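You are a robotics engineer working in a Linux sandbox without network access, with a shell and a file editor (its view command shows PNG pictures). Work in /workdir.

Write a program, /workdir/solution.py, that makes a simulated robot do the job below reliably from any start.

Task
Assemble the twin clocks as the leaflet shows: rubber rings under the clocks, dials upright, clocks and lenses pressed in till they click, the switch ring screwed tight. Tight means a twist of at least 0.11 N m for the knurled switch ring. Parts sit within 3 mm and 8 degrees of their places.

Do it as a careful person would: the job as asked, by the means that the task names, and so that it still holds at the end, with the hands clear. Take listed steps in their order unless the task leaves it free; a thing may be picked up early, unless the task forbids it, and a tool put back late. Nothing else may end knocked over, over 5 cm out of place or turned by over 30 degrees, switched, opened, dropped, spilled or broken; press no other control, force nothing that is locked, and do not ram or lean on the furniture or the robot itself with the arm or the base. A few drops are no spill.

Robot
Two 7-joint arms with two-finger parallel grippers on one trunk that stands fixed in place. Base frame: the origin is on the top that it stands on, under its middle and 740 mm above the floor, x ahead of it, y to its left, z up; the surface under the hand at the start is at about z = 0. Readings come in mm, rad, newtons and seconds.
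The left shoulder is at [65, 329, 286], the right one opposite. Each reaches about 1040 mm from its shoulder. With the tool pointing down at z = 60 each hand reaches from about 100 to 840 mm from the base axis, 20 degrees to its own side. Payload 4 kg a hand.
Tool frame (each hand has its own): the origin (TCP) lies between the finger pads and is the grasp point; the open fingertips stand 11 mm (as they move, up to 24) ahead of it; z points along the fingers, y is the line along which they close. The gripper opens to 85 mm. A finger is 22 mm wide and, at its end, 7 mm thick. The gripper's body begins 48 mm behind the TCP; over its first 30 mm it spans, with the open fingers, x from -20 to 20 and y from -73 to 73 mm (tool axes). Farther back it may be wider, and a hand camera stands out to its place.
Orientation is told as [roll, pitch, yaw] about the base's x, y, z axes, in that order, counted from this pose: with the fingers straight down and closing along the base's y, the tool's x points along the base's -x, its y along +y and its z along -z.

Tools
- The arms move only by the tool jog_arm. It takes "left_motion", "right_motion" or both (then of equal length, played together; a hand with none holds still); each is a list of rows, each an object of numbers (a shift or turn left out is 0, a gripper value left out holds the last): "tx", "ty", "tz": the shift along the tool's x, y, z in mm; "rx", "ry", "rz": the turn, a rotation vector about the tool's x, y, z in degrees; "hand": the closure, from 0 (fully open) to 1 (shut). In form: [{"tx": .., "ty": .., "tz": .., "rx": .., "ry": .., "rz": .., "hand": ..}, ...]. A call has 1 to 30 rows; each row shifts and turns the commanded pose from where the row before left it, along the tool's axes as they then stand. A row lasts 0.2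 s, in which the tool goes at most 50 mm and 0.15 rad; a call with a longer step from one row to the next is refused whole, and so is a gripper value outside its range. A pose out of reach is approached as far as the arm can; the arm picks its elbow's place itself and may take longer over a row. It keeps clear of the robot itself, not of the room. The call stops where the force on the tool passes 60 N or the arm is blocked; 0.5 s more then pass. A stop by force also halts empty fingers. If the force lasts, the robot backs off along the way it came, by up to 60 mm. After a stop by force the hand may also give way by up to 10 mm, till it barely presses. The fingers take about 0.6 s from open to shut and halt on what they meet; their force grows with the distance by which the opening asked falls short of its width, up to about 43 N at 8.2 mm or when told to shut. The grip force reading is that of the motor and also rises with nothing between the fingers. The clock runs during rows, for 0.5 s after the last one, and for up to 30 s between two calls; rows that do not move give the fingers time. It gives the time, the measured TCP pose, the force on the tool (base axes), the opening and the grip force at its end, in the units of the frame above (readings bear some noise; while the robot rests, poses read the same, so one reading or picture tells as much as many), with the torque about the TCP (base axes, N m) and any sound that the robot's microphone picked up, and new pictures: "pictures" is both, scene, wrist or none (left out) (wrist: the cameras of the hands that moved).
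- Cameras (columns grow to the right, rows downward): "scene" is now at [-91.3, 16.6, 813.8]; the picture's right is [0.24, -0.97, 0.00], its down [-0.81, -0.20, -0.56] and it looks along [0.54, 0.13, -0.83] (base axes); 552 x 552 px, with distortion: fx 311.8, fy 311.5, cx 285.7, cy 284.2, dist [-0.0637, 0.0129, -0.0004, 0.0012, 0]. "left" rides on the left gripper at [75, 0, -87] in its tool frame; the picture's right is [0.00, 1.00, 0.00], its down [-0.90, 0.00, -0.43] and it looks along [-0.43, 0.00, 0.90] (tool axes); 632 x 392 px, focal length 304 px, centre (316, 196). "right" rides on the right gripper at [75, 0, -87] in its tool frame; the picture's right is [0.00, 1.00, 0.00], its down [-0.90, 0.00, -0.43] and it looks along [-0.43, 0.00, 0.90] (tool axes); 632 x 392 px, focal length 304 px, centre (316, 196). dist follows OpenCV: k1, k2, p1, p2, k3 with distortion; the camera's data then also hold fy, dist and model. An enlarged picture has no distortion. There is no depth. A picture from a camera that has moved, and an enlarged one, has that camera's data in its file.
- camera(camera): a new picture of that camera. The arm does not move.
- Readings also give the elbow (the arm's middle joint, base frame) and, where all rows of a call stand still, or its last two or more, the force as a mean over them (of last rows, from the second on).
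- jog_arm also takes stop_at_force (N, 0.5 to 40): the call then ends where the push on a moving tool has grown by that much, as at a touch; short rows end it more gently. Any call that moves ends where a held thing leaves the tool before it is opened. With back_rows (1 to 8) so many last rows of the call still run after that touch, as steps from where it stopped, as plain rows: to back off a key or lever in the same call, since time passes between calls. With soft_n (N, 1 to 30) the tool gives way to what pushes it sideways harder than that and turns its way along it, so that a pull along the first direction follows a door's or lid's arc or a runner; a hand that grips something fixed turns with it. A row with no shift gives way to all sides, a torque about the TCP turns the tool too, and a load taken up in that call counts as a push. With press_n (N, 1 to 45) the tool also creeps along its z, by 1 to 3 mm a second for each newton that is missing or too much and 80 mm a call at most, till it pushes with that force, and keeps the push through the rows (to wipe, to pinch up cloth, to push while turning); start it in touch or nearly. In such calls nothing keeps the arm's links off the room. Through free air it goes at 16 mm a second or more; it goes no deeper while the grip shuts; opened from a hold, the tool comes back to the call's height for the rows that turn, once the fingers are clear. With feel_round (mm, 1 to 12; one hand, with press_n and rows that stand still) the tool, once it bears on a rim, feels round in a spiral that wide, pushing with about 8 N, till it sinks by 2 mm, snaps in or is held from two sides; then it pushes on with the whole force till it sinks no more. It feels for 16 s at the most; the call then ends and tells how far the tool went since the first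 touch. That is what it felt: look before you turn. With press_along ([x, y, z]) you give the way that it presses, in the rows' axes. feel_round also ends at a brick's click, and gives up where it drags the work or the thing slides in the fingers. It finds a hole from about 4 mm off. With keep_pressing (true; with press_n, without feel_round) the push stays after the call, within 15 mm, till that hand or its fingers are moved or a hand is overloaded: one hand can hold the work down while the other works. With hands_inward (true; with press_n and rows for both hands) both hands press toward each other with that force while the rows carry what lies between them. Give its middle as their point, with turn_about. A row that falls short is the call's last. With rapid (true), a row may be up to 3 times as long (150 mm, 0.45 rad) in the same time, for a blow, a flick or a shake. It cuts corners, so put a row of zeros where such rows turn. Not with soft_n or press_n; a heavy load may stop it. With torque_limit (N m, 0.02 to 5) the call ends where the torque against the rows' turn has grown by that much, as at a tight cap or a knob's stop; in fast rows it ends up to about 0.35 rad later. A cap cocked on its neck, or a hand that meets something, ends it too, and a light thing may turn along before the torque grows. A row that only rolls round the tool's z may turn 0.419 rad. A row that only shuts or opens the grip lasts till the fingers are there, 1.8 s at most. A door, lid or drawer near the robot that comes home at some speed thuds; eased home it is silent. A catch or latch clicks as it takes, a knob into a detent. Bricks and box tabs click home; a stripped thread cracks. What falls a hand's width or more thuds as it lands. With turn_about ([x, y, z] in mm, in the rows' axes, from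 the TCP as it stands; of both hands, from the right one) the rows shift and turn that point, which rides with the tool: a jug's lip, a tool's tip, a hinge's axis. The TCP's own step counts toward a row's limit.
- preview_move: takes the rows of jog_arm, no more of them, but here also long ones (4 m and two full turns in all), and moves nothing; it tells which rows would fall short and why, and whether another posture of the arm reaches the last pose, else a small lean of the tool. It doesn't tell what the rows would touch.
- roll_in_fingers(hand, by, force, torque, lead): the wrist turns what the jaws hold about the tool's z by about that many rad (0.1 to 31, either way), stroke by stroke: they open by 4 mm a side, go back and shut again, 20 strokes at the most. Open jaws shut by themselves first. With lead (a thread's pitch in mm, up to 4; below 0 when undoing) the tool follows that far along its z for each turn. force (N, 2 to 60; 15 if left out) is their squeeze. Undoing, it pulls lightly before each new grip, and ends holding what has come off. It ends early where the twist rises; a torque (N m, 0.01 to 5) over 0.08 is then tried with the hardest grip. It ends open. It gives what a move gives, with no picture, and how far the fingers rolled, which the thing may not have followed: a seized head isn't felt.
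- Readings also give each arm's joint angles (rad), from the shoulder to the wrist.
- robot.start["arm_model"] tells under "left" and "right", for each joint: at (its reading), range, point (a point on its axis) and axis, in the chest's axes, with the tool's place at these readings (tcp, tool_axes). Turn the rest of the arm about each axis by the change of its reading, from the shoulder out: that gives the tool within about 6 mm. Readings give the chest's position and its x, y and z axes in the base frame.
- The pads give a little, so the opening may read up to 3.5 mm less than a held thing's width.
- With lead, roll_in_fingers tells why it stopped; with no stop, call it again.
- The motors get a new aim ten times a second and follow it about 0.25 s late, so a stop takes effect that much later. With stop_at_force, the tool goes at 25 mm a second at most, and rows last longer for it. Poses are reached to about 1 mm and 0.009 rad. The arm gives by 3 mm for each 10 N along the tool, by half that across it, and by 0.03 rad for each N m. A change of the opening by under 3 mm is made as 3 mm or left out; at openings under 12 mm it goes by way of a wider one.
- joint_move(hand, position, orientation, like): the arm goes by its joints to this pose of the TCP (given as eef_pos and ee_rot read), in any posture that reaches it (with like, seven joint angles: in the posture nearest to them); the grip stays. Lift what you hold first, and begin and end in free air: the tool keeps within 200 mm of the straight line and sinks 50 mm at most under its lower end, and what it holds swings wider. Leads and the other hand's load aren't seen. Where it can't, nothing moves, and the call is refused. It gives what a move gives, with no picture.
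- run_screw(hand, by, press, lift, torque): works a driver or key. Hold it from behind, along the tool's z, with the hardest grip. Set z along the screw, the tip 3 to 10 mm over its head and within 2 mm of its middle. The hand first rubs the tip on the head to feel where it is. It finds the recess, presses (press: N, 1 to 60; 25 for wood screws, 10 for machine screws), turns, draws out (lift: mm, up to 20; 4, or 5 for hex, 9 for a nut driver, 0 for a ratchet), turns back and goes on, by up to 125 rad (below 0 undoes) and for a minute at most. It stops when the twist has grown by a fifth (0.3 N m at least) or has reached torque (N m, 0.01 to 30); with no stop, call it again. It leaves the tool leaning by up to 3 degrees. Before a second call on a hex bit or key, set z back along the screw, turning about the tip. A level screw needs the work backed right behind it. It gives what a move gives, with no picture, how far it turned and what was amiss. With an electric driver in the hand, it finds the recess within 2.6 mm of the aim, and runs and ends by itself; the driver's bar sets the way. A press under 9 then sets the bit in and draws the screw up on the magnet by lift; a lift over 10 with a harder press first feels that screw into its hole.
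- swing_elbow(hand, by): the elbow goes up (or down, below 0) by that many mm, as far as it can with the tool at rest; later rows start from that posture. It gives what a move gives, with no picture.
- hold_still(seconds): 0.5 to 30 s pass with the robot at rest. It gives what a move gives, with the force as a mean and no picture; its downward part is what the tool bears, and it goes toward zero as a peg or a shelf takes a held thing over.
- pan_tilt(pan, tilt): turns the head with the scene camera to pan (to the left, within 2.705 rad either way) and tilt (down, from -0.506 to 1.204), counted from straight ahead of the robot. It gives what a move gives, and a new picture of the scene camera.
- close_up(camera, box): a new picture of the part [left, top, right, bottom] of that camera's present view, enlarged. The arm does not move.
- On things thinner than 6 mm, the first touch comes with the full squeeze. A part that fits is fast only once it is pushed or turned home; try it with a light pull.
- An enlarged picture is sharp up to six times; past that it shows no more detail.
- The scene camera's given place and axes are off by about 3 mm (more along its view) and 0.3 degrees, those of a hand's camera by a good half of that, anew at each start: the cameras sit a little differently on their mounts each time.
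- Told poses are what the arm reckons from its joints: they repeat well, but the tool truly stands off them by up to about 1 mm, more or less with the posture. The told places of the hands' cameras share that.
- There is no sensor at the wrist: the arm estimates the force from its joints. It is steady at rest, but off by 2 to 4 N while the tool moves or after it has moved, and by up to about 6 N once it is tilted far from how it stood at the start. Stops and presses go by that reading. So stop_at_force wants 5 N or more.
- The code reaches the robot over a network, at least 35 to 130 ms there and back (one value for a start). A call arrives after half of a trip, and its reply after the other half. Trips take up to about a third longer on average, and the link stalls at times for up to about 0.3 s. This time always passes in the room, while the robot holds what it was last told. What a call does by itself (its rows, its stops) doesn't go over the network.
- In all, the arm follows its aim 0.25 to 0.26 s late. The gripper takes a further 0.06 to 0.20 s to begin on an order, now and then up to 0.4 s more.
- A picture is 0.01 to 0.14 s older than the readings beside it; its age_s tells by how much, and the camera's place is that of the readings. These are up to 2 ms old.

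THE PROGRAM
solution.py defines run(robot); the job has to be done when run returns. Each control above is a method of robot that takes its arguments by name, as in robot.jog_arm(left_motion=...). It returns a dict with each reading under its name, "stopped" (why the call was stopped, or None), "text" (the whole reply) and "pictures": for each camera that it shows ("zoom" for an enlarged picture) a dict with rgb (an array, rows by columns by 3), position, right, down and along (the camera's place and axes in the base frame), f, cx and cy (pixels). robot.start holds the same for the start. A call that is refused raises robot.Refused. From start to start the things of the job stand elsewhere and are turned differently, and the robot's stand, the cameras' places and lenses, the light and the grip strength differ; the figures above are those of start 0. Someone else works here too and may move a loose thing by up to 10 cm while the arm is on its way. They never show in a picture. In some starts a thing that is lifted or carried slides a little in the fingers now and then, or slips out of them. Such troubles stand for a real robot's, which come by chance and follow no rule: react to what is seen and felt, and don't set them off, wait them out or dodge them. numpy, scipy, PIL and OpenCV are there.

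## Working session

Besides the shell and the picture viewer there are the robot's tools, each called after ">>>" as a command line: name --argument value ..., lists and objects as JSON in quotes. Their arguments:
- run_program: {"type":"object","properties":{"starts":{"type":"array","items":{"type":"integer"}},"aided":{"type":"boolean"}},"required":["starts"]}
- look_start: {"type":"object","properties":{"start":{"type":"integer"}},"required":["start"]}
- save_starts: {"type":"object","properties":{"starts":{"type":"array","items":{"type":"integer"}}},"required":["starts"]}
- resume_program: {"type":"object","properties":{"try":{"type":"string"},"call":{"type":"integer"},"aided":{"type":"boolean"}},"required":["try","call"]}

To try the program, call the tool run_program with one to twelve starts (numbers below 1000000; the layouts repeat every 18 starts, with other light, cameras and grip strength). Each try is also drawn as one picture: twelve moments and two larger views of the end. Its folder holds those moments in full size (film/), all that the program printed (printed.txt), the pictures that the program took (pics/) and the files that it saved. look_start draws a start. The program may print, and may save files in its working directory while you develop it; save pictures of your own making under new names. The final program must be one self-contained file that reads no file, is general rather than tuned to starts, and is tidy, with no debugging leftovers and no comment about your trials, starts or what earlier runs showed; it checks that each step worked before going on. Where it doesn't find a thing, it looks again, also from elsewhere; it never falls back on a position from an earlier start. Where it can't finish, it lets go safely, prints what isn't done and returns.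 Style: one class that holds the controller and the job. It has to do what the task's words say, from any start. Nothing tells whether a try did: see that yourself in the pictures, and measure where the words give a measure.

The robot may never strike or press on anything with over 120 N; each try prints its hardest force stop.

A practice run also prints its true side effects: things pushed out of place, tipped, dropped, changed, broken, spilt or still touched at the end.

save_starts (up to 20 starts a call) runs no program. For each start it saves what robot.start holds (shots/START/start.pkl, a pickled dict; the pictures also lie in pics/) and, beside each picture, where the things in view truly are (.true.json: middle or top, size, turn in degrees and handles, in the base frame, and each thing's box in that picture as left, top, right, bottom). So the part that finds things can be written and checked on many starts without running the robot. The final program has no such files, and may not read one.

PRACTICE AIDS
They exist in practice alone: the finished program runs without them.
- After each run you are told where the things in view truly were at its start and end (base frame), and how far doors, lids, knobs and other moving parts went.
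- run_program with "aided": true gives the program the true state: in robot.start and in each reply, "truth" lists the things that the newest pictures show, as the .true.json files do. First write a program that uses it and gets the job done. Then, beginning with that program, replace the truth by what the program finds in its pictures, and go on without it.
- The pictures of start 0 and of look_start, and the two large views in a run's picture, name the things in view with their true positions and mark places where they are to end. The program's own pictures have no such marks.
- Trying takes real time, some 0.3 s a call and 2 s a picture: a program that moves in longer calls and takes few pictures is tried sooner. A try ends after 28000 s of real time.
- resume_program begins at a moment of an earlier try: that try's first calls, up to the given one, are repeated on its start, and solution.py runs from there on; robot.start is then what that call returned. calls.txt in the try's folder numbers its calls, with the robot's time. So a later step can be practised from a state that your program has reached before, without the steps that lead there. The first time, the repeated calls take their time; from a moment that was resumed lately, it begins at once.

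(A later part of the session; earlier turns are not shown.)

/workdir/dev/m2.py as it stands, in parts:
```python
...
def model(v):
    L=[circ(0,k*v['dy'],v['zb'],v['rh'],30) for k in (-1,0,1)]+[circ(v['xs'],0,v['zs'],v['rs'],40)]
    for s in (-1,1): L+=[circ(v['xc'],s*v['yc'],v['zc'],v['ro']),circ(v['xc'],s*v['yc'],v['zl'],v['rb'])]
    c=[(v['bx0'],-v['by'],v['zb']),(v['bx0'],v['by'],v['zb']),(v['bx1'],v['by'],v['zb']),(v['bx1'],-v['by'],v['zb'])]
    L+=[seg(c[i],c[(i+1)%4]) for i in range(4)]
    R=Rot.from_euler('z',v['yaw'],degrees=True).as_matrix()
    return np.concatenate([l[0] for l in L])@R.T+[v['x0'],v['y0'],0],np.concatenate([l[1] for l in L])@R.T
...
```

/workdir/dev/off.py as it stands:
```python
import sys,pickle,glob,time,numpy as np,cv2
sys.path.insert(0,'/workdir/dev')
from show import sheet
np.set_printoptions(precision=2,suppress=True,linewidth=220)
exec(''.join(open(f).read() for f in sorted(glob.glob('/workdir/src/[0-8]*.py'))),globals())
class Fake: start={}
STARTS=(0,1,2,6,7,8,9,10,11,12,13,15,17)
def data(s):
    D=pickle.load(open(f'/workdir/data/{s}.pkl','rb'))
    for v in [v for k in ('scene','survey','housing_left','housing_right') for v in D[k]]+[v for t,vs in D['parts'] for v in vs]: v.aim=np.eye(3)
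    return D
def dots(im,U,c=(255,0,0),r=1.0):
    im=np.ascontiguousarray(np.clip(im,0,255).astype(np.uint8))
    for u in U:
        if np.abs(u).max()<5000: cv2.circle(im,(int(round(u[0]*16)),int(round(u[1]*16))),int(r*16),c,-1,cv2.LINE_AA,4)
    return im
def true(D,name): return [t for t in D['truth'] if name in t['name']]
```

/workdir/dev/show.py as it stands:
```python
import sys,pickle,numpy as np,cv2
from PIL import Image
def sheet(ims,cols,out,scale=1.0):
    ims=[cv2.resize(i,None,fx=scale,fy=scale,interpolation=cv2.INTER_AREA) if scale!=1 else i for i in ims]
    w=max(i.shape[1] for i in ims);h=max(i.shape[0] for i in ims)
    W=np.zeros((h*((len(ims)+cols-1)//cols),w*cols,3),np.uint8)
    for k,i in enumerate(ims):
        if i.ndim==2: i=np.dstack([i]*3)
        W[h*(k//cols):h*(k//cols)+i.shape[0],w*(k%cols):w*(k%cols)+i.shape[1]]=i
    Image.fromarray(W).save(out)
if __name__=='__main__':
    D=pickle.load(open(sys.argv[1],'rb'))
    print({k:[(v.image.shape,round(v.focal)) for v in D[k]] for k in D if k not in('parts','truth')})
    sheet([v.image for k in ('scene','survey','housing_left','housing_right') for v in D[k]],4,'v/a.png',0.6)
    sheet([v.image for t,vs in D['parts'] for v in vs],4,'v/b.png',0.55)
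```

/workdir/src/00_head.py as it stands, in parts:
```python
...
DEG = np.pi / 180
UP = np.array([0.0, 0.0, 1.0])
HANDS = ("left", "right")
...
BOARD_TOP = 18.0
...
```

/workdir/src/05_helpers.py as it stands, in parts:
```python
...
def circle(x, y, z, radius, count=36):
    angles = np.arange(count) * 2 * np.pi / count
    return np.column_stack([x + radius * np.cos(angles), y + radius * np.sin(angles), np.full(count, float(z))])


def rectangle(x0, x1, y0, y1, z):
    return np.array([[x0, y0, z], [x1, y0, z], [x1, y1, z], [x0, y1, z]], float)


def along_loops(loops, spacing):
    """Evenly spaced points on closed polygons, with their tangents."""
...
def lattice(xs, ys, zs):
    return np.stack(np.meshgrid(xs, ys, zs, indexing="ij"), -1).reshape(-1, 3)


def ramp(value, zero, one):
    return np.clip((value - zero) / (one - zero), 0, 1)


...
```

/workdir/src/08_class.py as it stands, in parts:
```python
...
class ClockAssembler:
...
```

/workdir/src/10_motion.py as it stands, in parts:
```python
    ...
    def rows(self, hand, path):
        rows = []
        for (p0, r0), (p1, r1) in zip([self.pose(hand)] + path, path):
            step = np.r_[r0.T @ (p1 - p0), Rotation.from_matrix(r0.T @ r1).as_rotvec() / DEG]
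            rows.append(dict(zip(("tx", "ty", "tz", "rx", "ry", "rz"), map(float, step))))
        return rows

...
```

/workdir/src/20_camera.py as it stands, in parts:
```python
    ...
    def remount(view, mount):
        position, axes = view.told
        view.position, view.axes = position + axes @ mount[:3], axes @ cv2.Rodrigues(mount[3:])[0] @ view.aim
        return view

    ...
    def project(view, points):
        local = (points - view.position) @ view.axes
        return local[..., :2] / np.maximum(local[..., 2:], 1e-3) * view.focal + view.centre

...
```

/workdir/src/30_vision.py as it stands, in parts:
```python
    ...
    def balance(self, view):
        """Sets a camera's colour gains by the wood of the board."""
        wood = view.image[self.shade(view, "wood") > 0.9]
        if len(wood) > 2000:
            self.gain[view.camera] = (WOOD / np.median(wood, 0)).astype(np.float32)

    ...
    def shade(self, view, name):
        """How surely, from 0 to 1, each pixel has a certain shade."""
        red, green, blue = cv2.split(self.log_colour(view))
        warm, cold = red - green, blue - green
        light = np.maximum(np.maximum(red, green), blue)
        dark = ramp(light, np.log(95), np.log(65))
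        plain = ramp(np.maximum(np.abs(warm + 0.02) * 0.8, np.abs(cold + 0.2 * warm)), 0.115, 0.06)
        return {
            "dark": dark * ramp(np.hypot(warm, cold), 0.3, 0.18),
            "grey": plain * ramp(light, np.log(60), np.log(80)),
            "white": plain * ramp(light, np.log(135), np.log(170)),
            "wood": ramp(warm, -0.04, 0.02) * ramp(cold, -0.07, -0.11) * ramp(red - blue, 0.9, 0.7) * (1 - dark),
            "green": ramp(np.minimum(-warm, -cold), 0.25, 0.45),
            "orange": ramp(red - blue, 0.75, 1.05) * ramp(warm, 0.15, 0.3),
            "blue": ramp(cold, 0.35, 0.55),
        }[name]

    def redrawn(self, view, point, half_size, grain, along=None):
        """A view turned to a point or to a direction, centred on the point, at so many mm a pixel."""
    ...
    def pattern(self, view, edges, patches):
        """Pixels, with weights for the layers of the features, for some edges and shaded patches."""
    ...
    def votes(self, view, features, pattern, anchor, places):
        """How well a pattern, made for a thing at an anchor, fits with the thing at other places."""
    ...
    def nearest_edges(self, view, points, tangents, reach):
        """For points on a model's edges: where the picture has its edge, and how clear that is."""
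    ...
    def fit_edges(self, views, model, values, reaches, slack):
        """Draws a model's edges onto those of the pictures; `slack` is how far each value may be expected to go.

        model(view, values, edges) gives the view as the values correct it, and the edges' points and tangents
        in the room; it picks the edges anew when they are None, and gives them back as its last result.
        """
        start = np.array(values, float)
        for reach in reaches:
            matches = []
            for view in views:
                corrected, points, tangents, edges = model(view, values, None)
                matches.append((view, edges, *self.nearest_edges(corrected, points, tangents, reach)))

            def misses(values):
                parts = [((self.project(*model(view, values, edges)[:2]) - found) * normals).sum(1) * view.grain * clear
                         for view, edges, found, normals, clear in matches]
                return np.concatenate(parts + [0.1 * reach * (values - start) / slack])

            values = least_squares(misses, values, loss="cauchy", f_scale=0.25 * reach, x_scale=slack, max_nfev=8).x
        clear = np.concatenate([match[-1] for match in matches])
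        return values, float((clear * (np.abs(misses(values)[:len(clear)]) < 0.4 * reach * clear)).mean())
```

View /workdir/v/a.png

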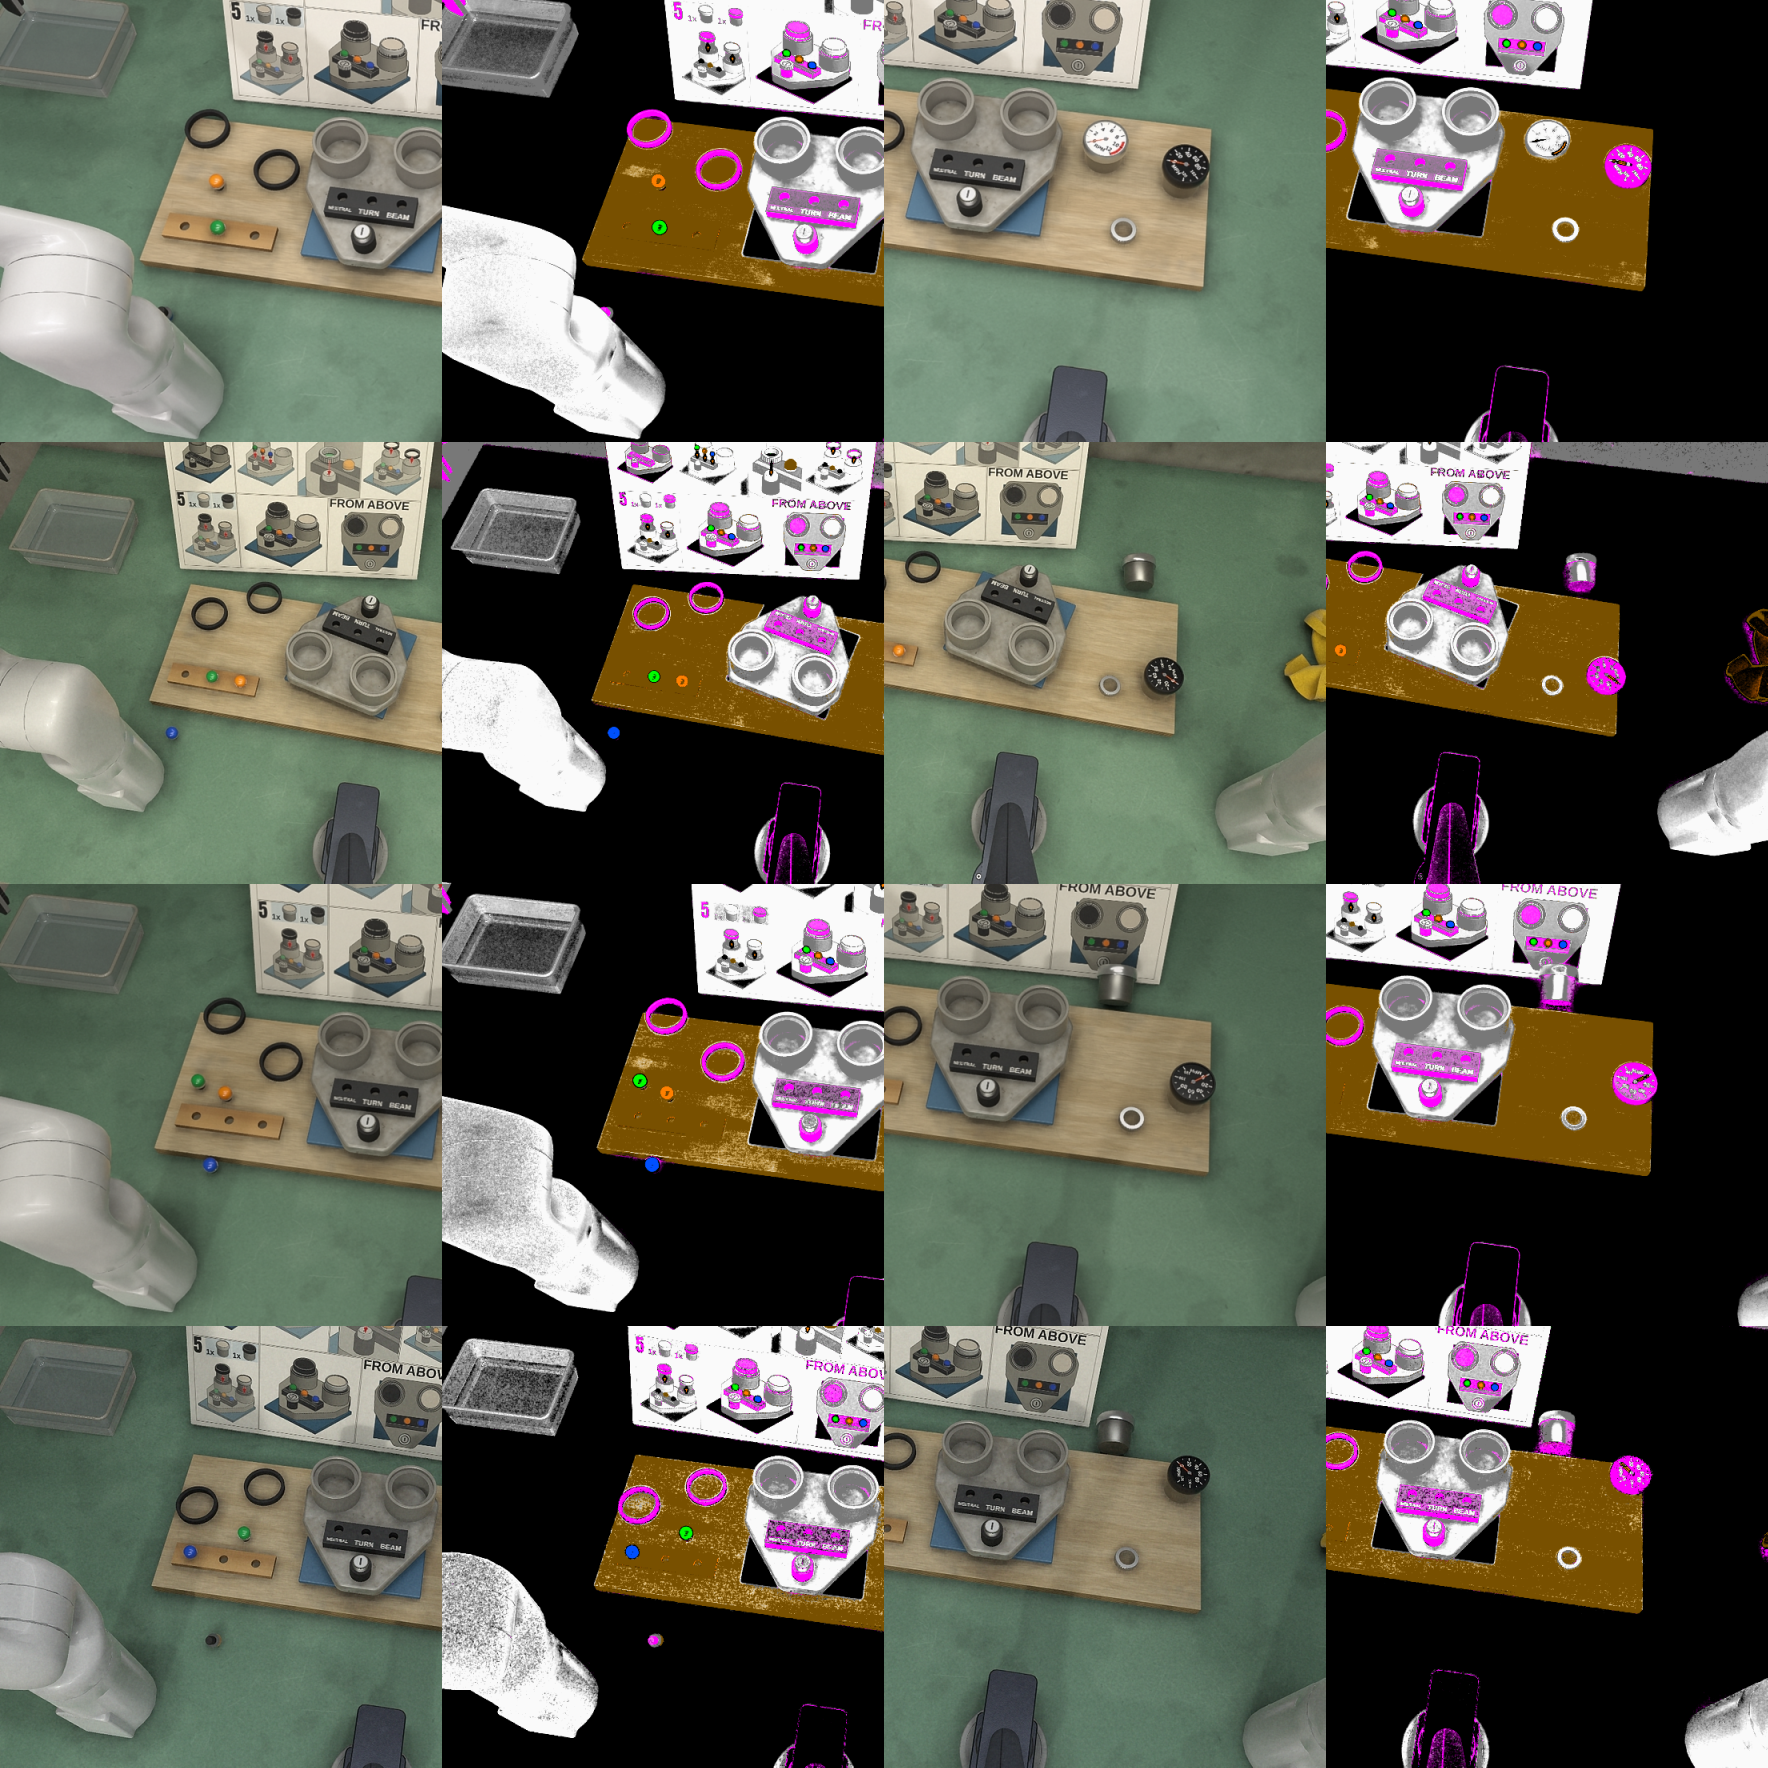

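```bash
cd /workdir && python3 - <<'EOF'
p='src/30_vision.py'; s=open(p).read()
s=s.replace("0.115, 0.06)","0.105, 0.06)")
s=s.replace('''            "grey": plain''','''            "dim": ramp(light, np.log(130), np.log(100)) * ramp(np.hypot(warm, cold), 0.2, 0.12),
            "grey": plain''')
s=s.replace('''            "white": plain * ramp(light, np.log(135), np.log(170)),
''','')
open(p,'w').write(s)
EOF
cat > src/06_models.py <<'EOF'


def flat_model(loops, **patches):
    """A thing that stands flat: its edges, and for some shades the points that have and that lack them."""
    return Record(edges=along_loops(loops, 3.0), shades=list(patches), patches=[
        (np.vstack([inside, outside]), np.r_[np.full(len(inside), 0.5 / len(inside)),
                                             np.full(len(outside), -0.5 / len(outside))])
        for inside, outside in patches.values()])


def border(*sides):
    return along_loops([rectangle(*sides)], 6.0)[0]


def on_leaflet(points):
    return points[:, :1] * [np.sin(LEAFLET_LEAN), 0, np.cos(LEAFLET_LEAN)] + points[:, 1:2] * [0, 1, 0]


# The housing's x runs from the switch to the cups, the board's and the leaflet's away from the robot.
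HOLES = {"green lens": (-16.0, 36.0), "orange lens": (-16.0, 0.0), "blue lens": (-16.0, -36.0)}
CUPS = {"black clock": (50.0, 50.0), "white clock": (50.0, -50.0)}
SWITCH = (-67.0, 0.0)
BAR_TOP, SWITCH_TOP, CUP_LEDGE, CUP_RIM = 78.0, 95.0, 94.0, 100.0
HOUSING_BODY = np.array([[-93, -24, 66], [-2, -86, 66], [72, -86, 66], [72, 86, 66], [-2, 86, 66], [-93, 24, 66]], float)
HOUSING = flat_model(
    [rectangle(-39, -4, -54, 54, BAR_TOP), circle(*SWITCH, SWITCH_TOP, 9.1)]
    + [circle(*hole, BAR_TOP, 6.1) for hole in HOLES.values()]
    + [circle(*cup, z, radius) for cup in CUPS.values() for z, radius in ((CUP_RIM, 34.0), (CUP_LEDGE, 24.7))],
    dim=(lattice(np.arange(-32, -6, 4), np.arange(-50, 51, 4), [BAR_TOP]), border(-53, 8, -66, 66, 66)),
    grey=(along_loops([HOUSING_BODY * [0.85, 0.85, 1]], 4.0)[0], along_loops([HOUSING_BODY * [1.25, 1.25, 0.7]], 4.0)[0]))
BOARD = flat_model([rectangle(-110, 110, -280, 280, BOARD_TOP)],
                   wood=(border(-102, 102, -272, 272, BOARD_TOP), border(-124, 124, -294, 294, BOARD_TOP)))
LENS_HOLDER = rectangle(-75, -45, 120, 260, 26)
LEAFLET = flat_model([on_leaflet(rectangle(0, 297, -210, 210, 0))],
                     grey=(on_leaflet(border(7, 120, -203, 203, 0)), on_leaflet(border(-10, 120, -220, 220, 0))))
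EOF
echo 'LEAFLET_LEAN = 27 * DEG' >> src/00_head.py
cat > src/40_bench.py <<'EOF'
    # ----------------------------------------------------------------- bench

    @staticmethod
    def placed(place, points):
        """Points of a thing that stands flat at (x, y, heading), in the room."""
        return np.asarray(points, float) @ cv2.Rodrigues(UP * place[2])[0].T + [place[0], place[1], 0]

    def spot_flat(self, views, model, around, span, headings, grain):
        """The best (x, y, heading) for a flat-standing thing near a point, with its score."""
        points = model.edges[0]
        anchor = np.r_[around[:2], points[:, 2].mean()]
        size = np.linalg.norm(points[:, :2], axis=1).max() + span + 20
        steps = np.arange(-span, span + 1, grain)
        places = anchor + lattice(steps, steps, [0])
        scores = np.zeros((len(headings), len(places)))
        for view in views:
            view = self.redrawn(view, anchor, size, grain, -UP)
            features = self.features(view, model.shades, 1.2)
            for row, angle in zip(scores, headings):
                place = (*anchor[:2], angle)
                edges = (self.placed(place, points), self.placed((0, 0, angle), model.edges[1]), 1.5)
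                patches = [(self.placed(place, patch), shares) for patch, shares in model.patches]
                row += self.votes(view, features, self.pattern(view, edges, patches), anchor, places) / len(views)
        row, column = np.unravel_index(scores.argmax(), scores.shape)
        return np.r_[places[column, :2], headings[row]], float(scores.max())

    def fit_flat(self, views, model, place, reaches, grain, slack=(5, 5, 0.1), mount_slack=(1e-4,) * 6):
        """Refines a flat-standing thing's place, and with it the mount of the camera that took the views."""
        camera, (points, tangents) = views[0].camera, model.edges
        anchor = np.r_[place[:2], points[:, 2].mean()]
        size = np.linalg.norm(points[:, :2], axis=1).max() * 1.2 + 10

        def edges_for(view, values, _):
            turned = self.placed((0, 0, values[2]), tangents)
            return self.remount(view, values[3:]), self.placed(values, points), turned, None

        values, quality = self.fit_edges([self.redrawn(view, anchor, size, grain) for view in views], edges_for,
                                         np.r_[place, self.mount[camera]], reaches, np.r_[slack, mount_slack])
        self.mount[camera] = values[3:]
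        for view in views:
            self.remount(view, values[3:])
        return values[:3], quality

EOF
cat > dev/t.py <<'EOF'
from off import *
ims=[]
for s in STARTS:
    A=ClockAssembler(Fake); D=data(s); t0=time.time()
    A.balance(D['scene'][1])
    b,sb=A.spot_flat(D['scene'][:1],BOARD,np.array([300,60]),200,np.arange(-30,31,3)*DEG,4)
    h,sh=A.spot_flat(D['scene'][1:],HOUSING,b,150,np.arange(0,360,6)*DEG,2.5)
    l,sl=A.spot_flat(D['scene'][:1],LEAFLET,A.placed(b,[190,0,0]),200,b[2]+np.arange(-24,25,3)*DEG,4)
    t1=time.time()
    T=true(D,'housing')[0]; H=np.r_[T['centre'][:2],(T['yaw']+90)*DEG]; u=[1,1,1/DEG]
    out='%2d board %.2f hous %.2f leaf %.2f '%(s,sb,sh,sl)+str((h-H)*u)
    for hand in HANDS:
        vs=D['housing_'+hand]; A.balance(vs[0])
        g,sg=A.spot_flat(vs,HOUSING,h,20,h[2]+np.arange(-6,7,2)*DEG,1.2)
        g,q=A.fit_flat(vs,HOUSING,g,(4,3,2,1.5,1,1),0.4,mount_slack=(2,2,2,.005,.005,.005))
        out+=' | %.2f %.2f'%(sg,q)+str((g-H)*u)+str(A.mount[hand][:3])
        if s in (6,) and hand=='left': ims+=[dots(v.image,A.project(v,A.placed(g,HOUSING.edges[0]))) for v in vs]
    print(out,'%.1f %.1f'%(t1-t0,time.time()-t1))
    if s in (6,7,15):
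        v=D['scene'][2]; im=v.image
        for m,p in ((BOARD,b),(HOUSING,h),(LEAFLET,l)): im=dots(im,A.project(v,A.placed(p,m.edges[0])),r=.7)
        ims.append(im)
sheet(ims,3,'v/a.png',1)
EOF
python3 dev/t.py
```

```text
 0 board 1.66 hous 2.22 leaf 1.55 [1. 6. 0.] | 1.98 0.80[-0.86 -0.18 12.89][-10.97   3.18   4.55] | 2.32 0.86[-0.33  0.32 34.63][-32.82   8.71   3.25] 1.8 1.0
 1 board 1.40 hous 2.13 leaf 1.40 [ 1. -2.  0.] | 1.82 0.81[-0.01 -1.39 -1.14][ 0.86  0.86 -0.9 ] | 2.33 0.84[-0.63 -0.69  5.46][-4.76 -0.14 -0.21] 1.8 1.0
 2 board 1.57 hous 2.12 leaf 1.41 [2.5 6.  0. ] | 2.29 0.82[ 0.84  0.83 -0.71][1.65 0.14 0.13] | 2.21 0.81[ 0.56  0.5  -0.45][-1.15  0.56 -0.68] 1.6 1.0
 6 board 1.58 hous 2.48 leaf 1.07 [-3.  -0.5  3. ] | 2.24 0.80[-0.25  0.87 -2.35][ 3.09 -0.45 -1.46] | 2.26 0.69[0.01 0.72 9.12][-8.28 -0.37 -2.08] 1.7 1.0
 7 board 1.61 hous 2.19 leaf 1.54 [-3.  -5.5  0. ] | 2.10 0.77[ 0.    1.55 -2.55][-0.43  1.11  1.23] | 2.05 0.81[-0.6   0.86  5.84][-2.59  0.97 -1.66] 1.7 0.9
 8 board 1.45 hous 2.24 leaf 1.43 [-1.5  4.5  1. ] | 2.23 0.86[ 0.1   0.64 -5.4 ][ 4.76 -0.77  0.22] | 2.15 0.85[ 0.25 -0.15  3.92][-3.96  1.87 -1.6 ] 1.7 1.0
 9 board 1.67 hous 2.22 leaf 1.37 [-5. -2.  0.] | 2.25 0.80[-0.28  0.   -3.88][ 2.57 -0.75  1.18] | 2.07 0.80[-0.85 -0.1   3.37][-3.65  3.22 -1.38] 1.7 1.0
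10 board 1.68 hous 2.30 leaf 1.51 [0.5 5.5 0. ] | 2.25 0.80[  0.28   0.32 -11.03][10.28  2.07 -0.69] | 2.36 0.81[-0.31  1.13 -8.23][7.55 0.69 1.62] 1.7 1.0
11 board 1.61 hous 2.24 leaf 1.24 [ 2.5 -3.5  0. ] | 2.25 0.83[-0.14  0.71 -0.84][-1.5  -1.55  0.19] | 2.22 0.77[ 0.39  0.47 -4.14][ 5.96  1.79 -2.76] 1.7 1.0
12 board 1.64 hous 2.15 leaf 1.40 [4.5 2.  0. ] | 2.15 0.83[-0.12  1.12  8.16][-6.62  0.72 -1.7 ] | 2.19 0.83[-0.91 -0.48  1.6 ][-0.93  1.05 -1.32] 1.6 0.9
13 board 1.59 hous 2.29 leaf 1.46 [ 1. -2.  0.] | 2.21 0.81[-0.15  0.96 -5.09][ 6.33  1.41 -1.46] | 2.24 0.85[ 0.1   0.07 -1.53][0.07 0.18 0.82] 1.7 0.9
15 board 1.56 hous 2.24 leaf 1.37 [-1.5  2.   0. ] | 2.26 0.76[-0.27  0.74  4.18][-5.18 -0.9   1.06] | 2.29 0.84[-0.03  0.36  0.05][-0.98 -0.34 -0.77] 1.6 0.9
17 board 1.60 hous 2.20 leaf 1.51 [-3. -6. -3.] | 2.16 0.83[1.01 0.76 5.62][-6.04  0.4  -1.62] | 2.18 0.79[ 0.22  1.02 11.08][-8.33  0.88 -2.37] 1.6 0.9
```

View /workdir/v/a.png

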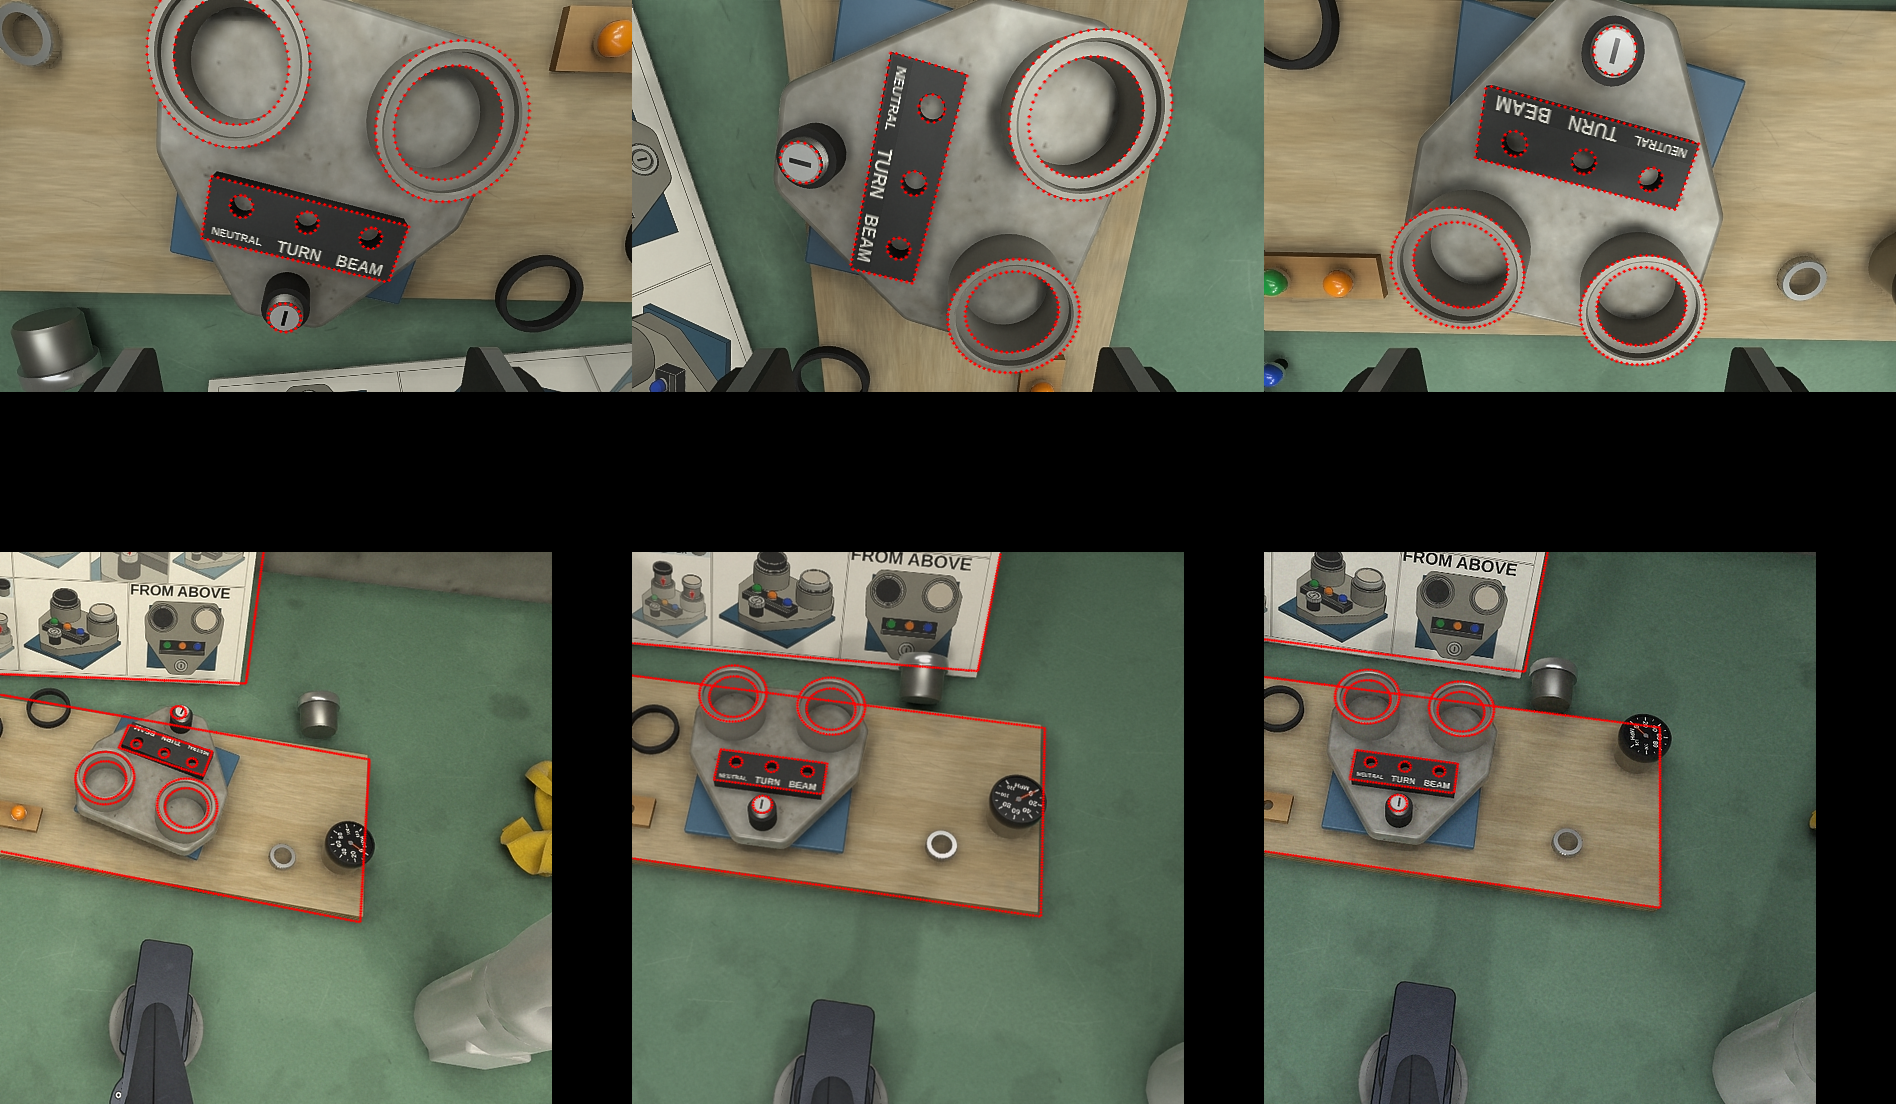

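```bash
cd /workdir && python3 - <<'EOF'
p='src/30_vision.py'; s=open(p).read()
i=s.index("        start = np.array(values, float)")
s=s[:i]+'''        start = values = np.array(values, float)
        for reach in reaches:
            misses, slopes, clear = [], [], []
            for view in views:
                corrected, points, tangents, edges = model(view, values, None)
                found, normals, clarity = self.nearest_edges(corrected, points, tangents, reach)
                miss = [((self.project(*model(view, values + nudge, edges)[:2]) - found) * normals).sum(1) * view.grain
                        for nudge in np.vstack([0 * values, np.diag(slack) * 1e-3])]
                misses.append(miss[0])
                slopes.append((np.array(miss[1:]) - miss[0]).T * 1e3)
                clear.append(clarity)
            misses, slopes, clear = map(np.concatenate, (misses, slopes, clear))
            left = misses
            for _ in range(4):
                weights = clear / (1 + (left / (0.3 * reach)) ** 2) * 150 * len(views) / len(misses)
                change = -np.linalg.solve((slopes.T * weights) @ slopes + np.eye(len(values)),
                                          (slopes.T * weights) @ misses + (values - start) / slack)
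                left = misses + slopes @ change
            values = values + change * slack
        return values, float((clear * (np.abs(left) < 0.5 * reach)).mean())

'''
open(p,'w').write(s)
EOF
cat > dev/t2.py <<'EOF'
from off import *
# joint estimate of loop corrections
names=['bar','switch','h1','h2','h3','outL','recL','boreL','outR','recR','boreR']
def loops(c):
    L=[rectangle(-39+c[0][0]-c[0][3],-4+c[0][0]+c[0][3],-54-c[0][4]+c[0][1],54+c[0][4]+c[0][1],78+c[0][2])]
    base=[(-67,0,95,9.1),(-16,36,78,6.1),(-16,0,78,6.1),(-16,-36,78,6.1),(50,50,100,34),(50,50,100,30),(50,50,94,24.7),(50,-50,100,34),(50,-50,100,30),(50,-50,94,24.7)]
    return L+[circle(*(np.array(b)+k[:4]),72) for b,k in zip(base,c[1:])]
c=np.zeros((11,5)); sets=[]
for s in STARTS:
    D=data(s); T=true(D,'housing')[0]; H=np.r_[T['centre'][:2],(T['yaw']+90)*DEG]
    for hand in HANDS:
        A=ClockAssembler(Fake); vs=D['housing_'+hand]; A.balance(vs[0]); sets.append((A,vs,H,hand))
for it in range(4):
    M=Record(edges=along_loops(loops(c),3.0)); rows=[[] for n in names]
    for A,vs,H,hand in sets:
        A.mount[hand]=np.zeros(6)
        g,q=A.fit_flat(vs,M,H,(4,3,2,1.5,1,1),0.4,slack=(.3,.3,.003),mount_slack=(2,2,2,.003,.003,.003))
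        for v in vs:
            w=A.redrawn(v,np.r_[g[:2],90],130,.4)
            for k,l in enumerate(loops(c)):
                P,Tn=along_loops([l],2.0); out=np.cross(Tn,UP)
                W=A.placed(g,P); f,n,cl=A.nearest_edges(w,W,A.placed((0,0,g[2]),Tn),1.2)
                m=lambda d:((A.project(w,A.placed(g,P+d))-f)*n).sum(1)*w.grain
                ds=[np.eye(3)[0],np.eye(3)[1],UP]+([out*[1,0,0],out*[0,1,0]] if k==0 else [out,out*0])
                J=np.column_stack([(m(d*.01)-m(0))*100 for d in ds]); rows[k].append(np.column_stack([J,m(0),cl]))
    for k in range(11):
        R=np.vstack(rows[k]); wt=R[:,6]/(1+(R[:,5]/.4)**2); J=R[:,:5]
        c[k]-=np.linalg.solve((J.T*wt)@J+np.eye(5),(J.T*wt)@R[:,5])
        if it==3: print(names[k],c[k],'clear %.2f  mad %.2f'%(R[:,6].mean(),np.median(np.abs(R[R[:,6]>.5,5]))))
print(np.array([A.mount[h]*[1,1,1,57,57,57] for A,_,_,h in sets]).mean(0),np.array([A.mount[h]*[1,1,1,57,57,57] for A,_,_,h in sets]).std(0))
EOF
python3 dev/t2.py
```

```text
bar [-0.19  0.16 -0.74  0.13  0.15] clear 1.00  mad 0.20
switch [-0.17  0.17  0.36  0.07  0.  ] clear 1.00  mad 0.20
h1 [-0.07  0.19 -0.   -0.18  0.  ] clear 1.00  mad 0.20
h2 [-0.07  0.14  0.06 -0.16  0.  ] clear 1.00  mad 0.20
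h3 [-0.13  0.08  0.04 -0.2   0.  ] clear 1.00  mad 0.20
outL [ 0.01  0.17  0.34 -0.24  0.  ] clear 0.85  mad 0.20
recL [-0.11 -0.08 -1.19  0.38  0.  ] clear 0.95  mad 0.20
boreL [ 0.1   0.2   0.35 -0.    0.  ] clear 0.92  mad 0.20
outR [ 0.05 -0.02  0.18 -0.21  0.  ] clear 0.87  mad 0.20
recR [-0.15  0.25 -1.25  0.39  0.  ] clear 0.95  mad 0.20
boreR [ 0.04  0.01  0.37 -0.    0.  ] clear 0.92  mad 0.20
[ 0.07  0.3  -0.97  0.04  0.    0.02] [1.21 0.96 1.46 0.04 0.05 0.06]
```

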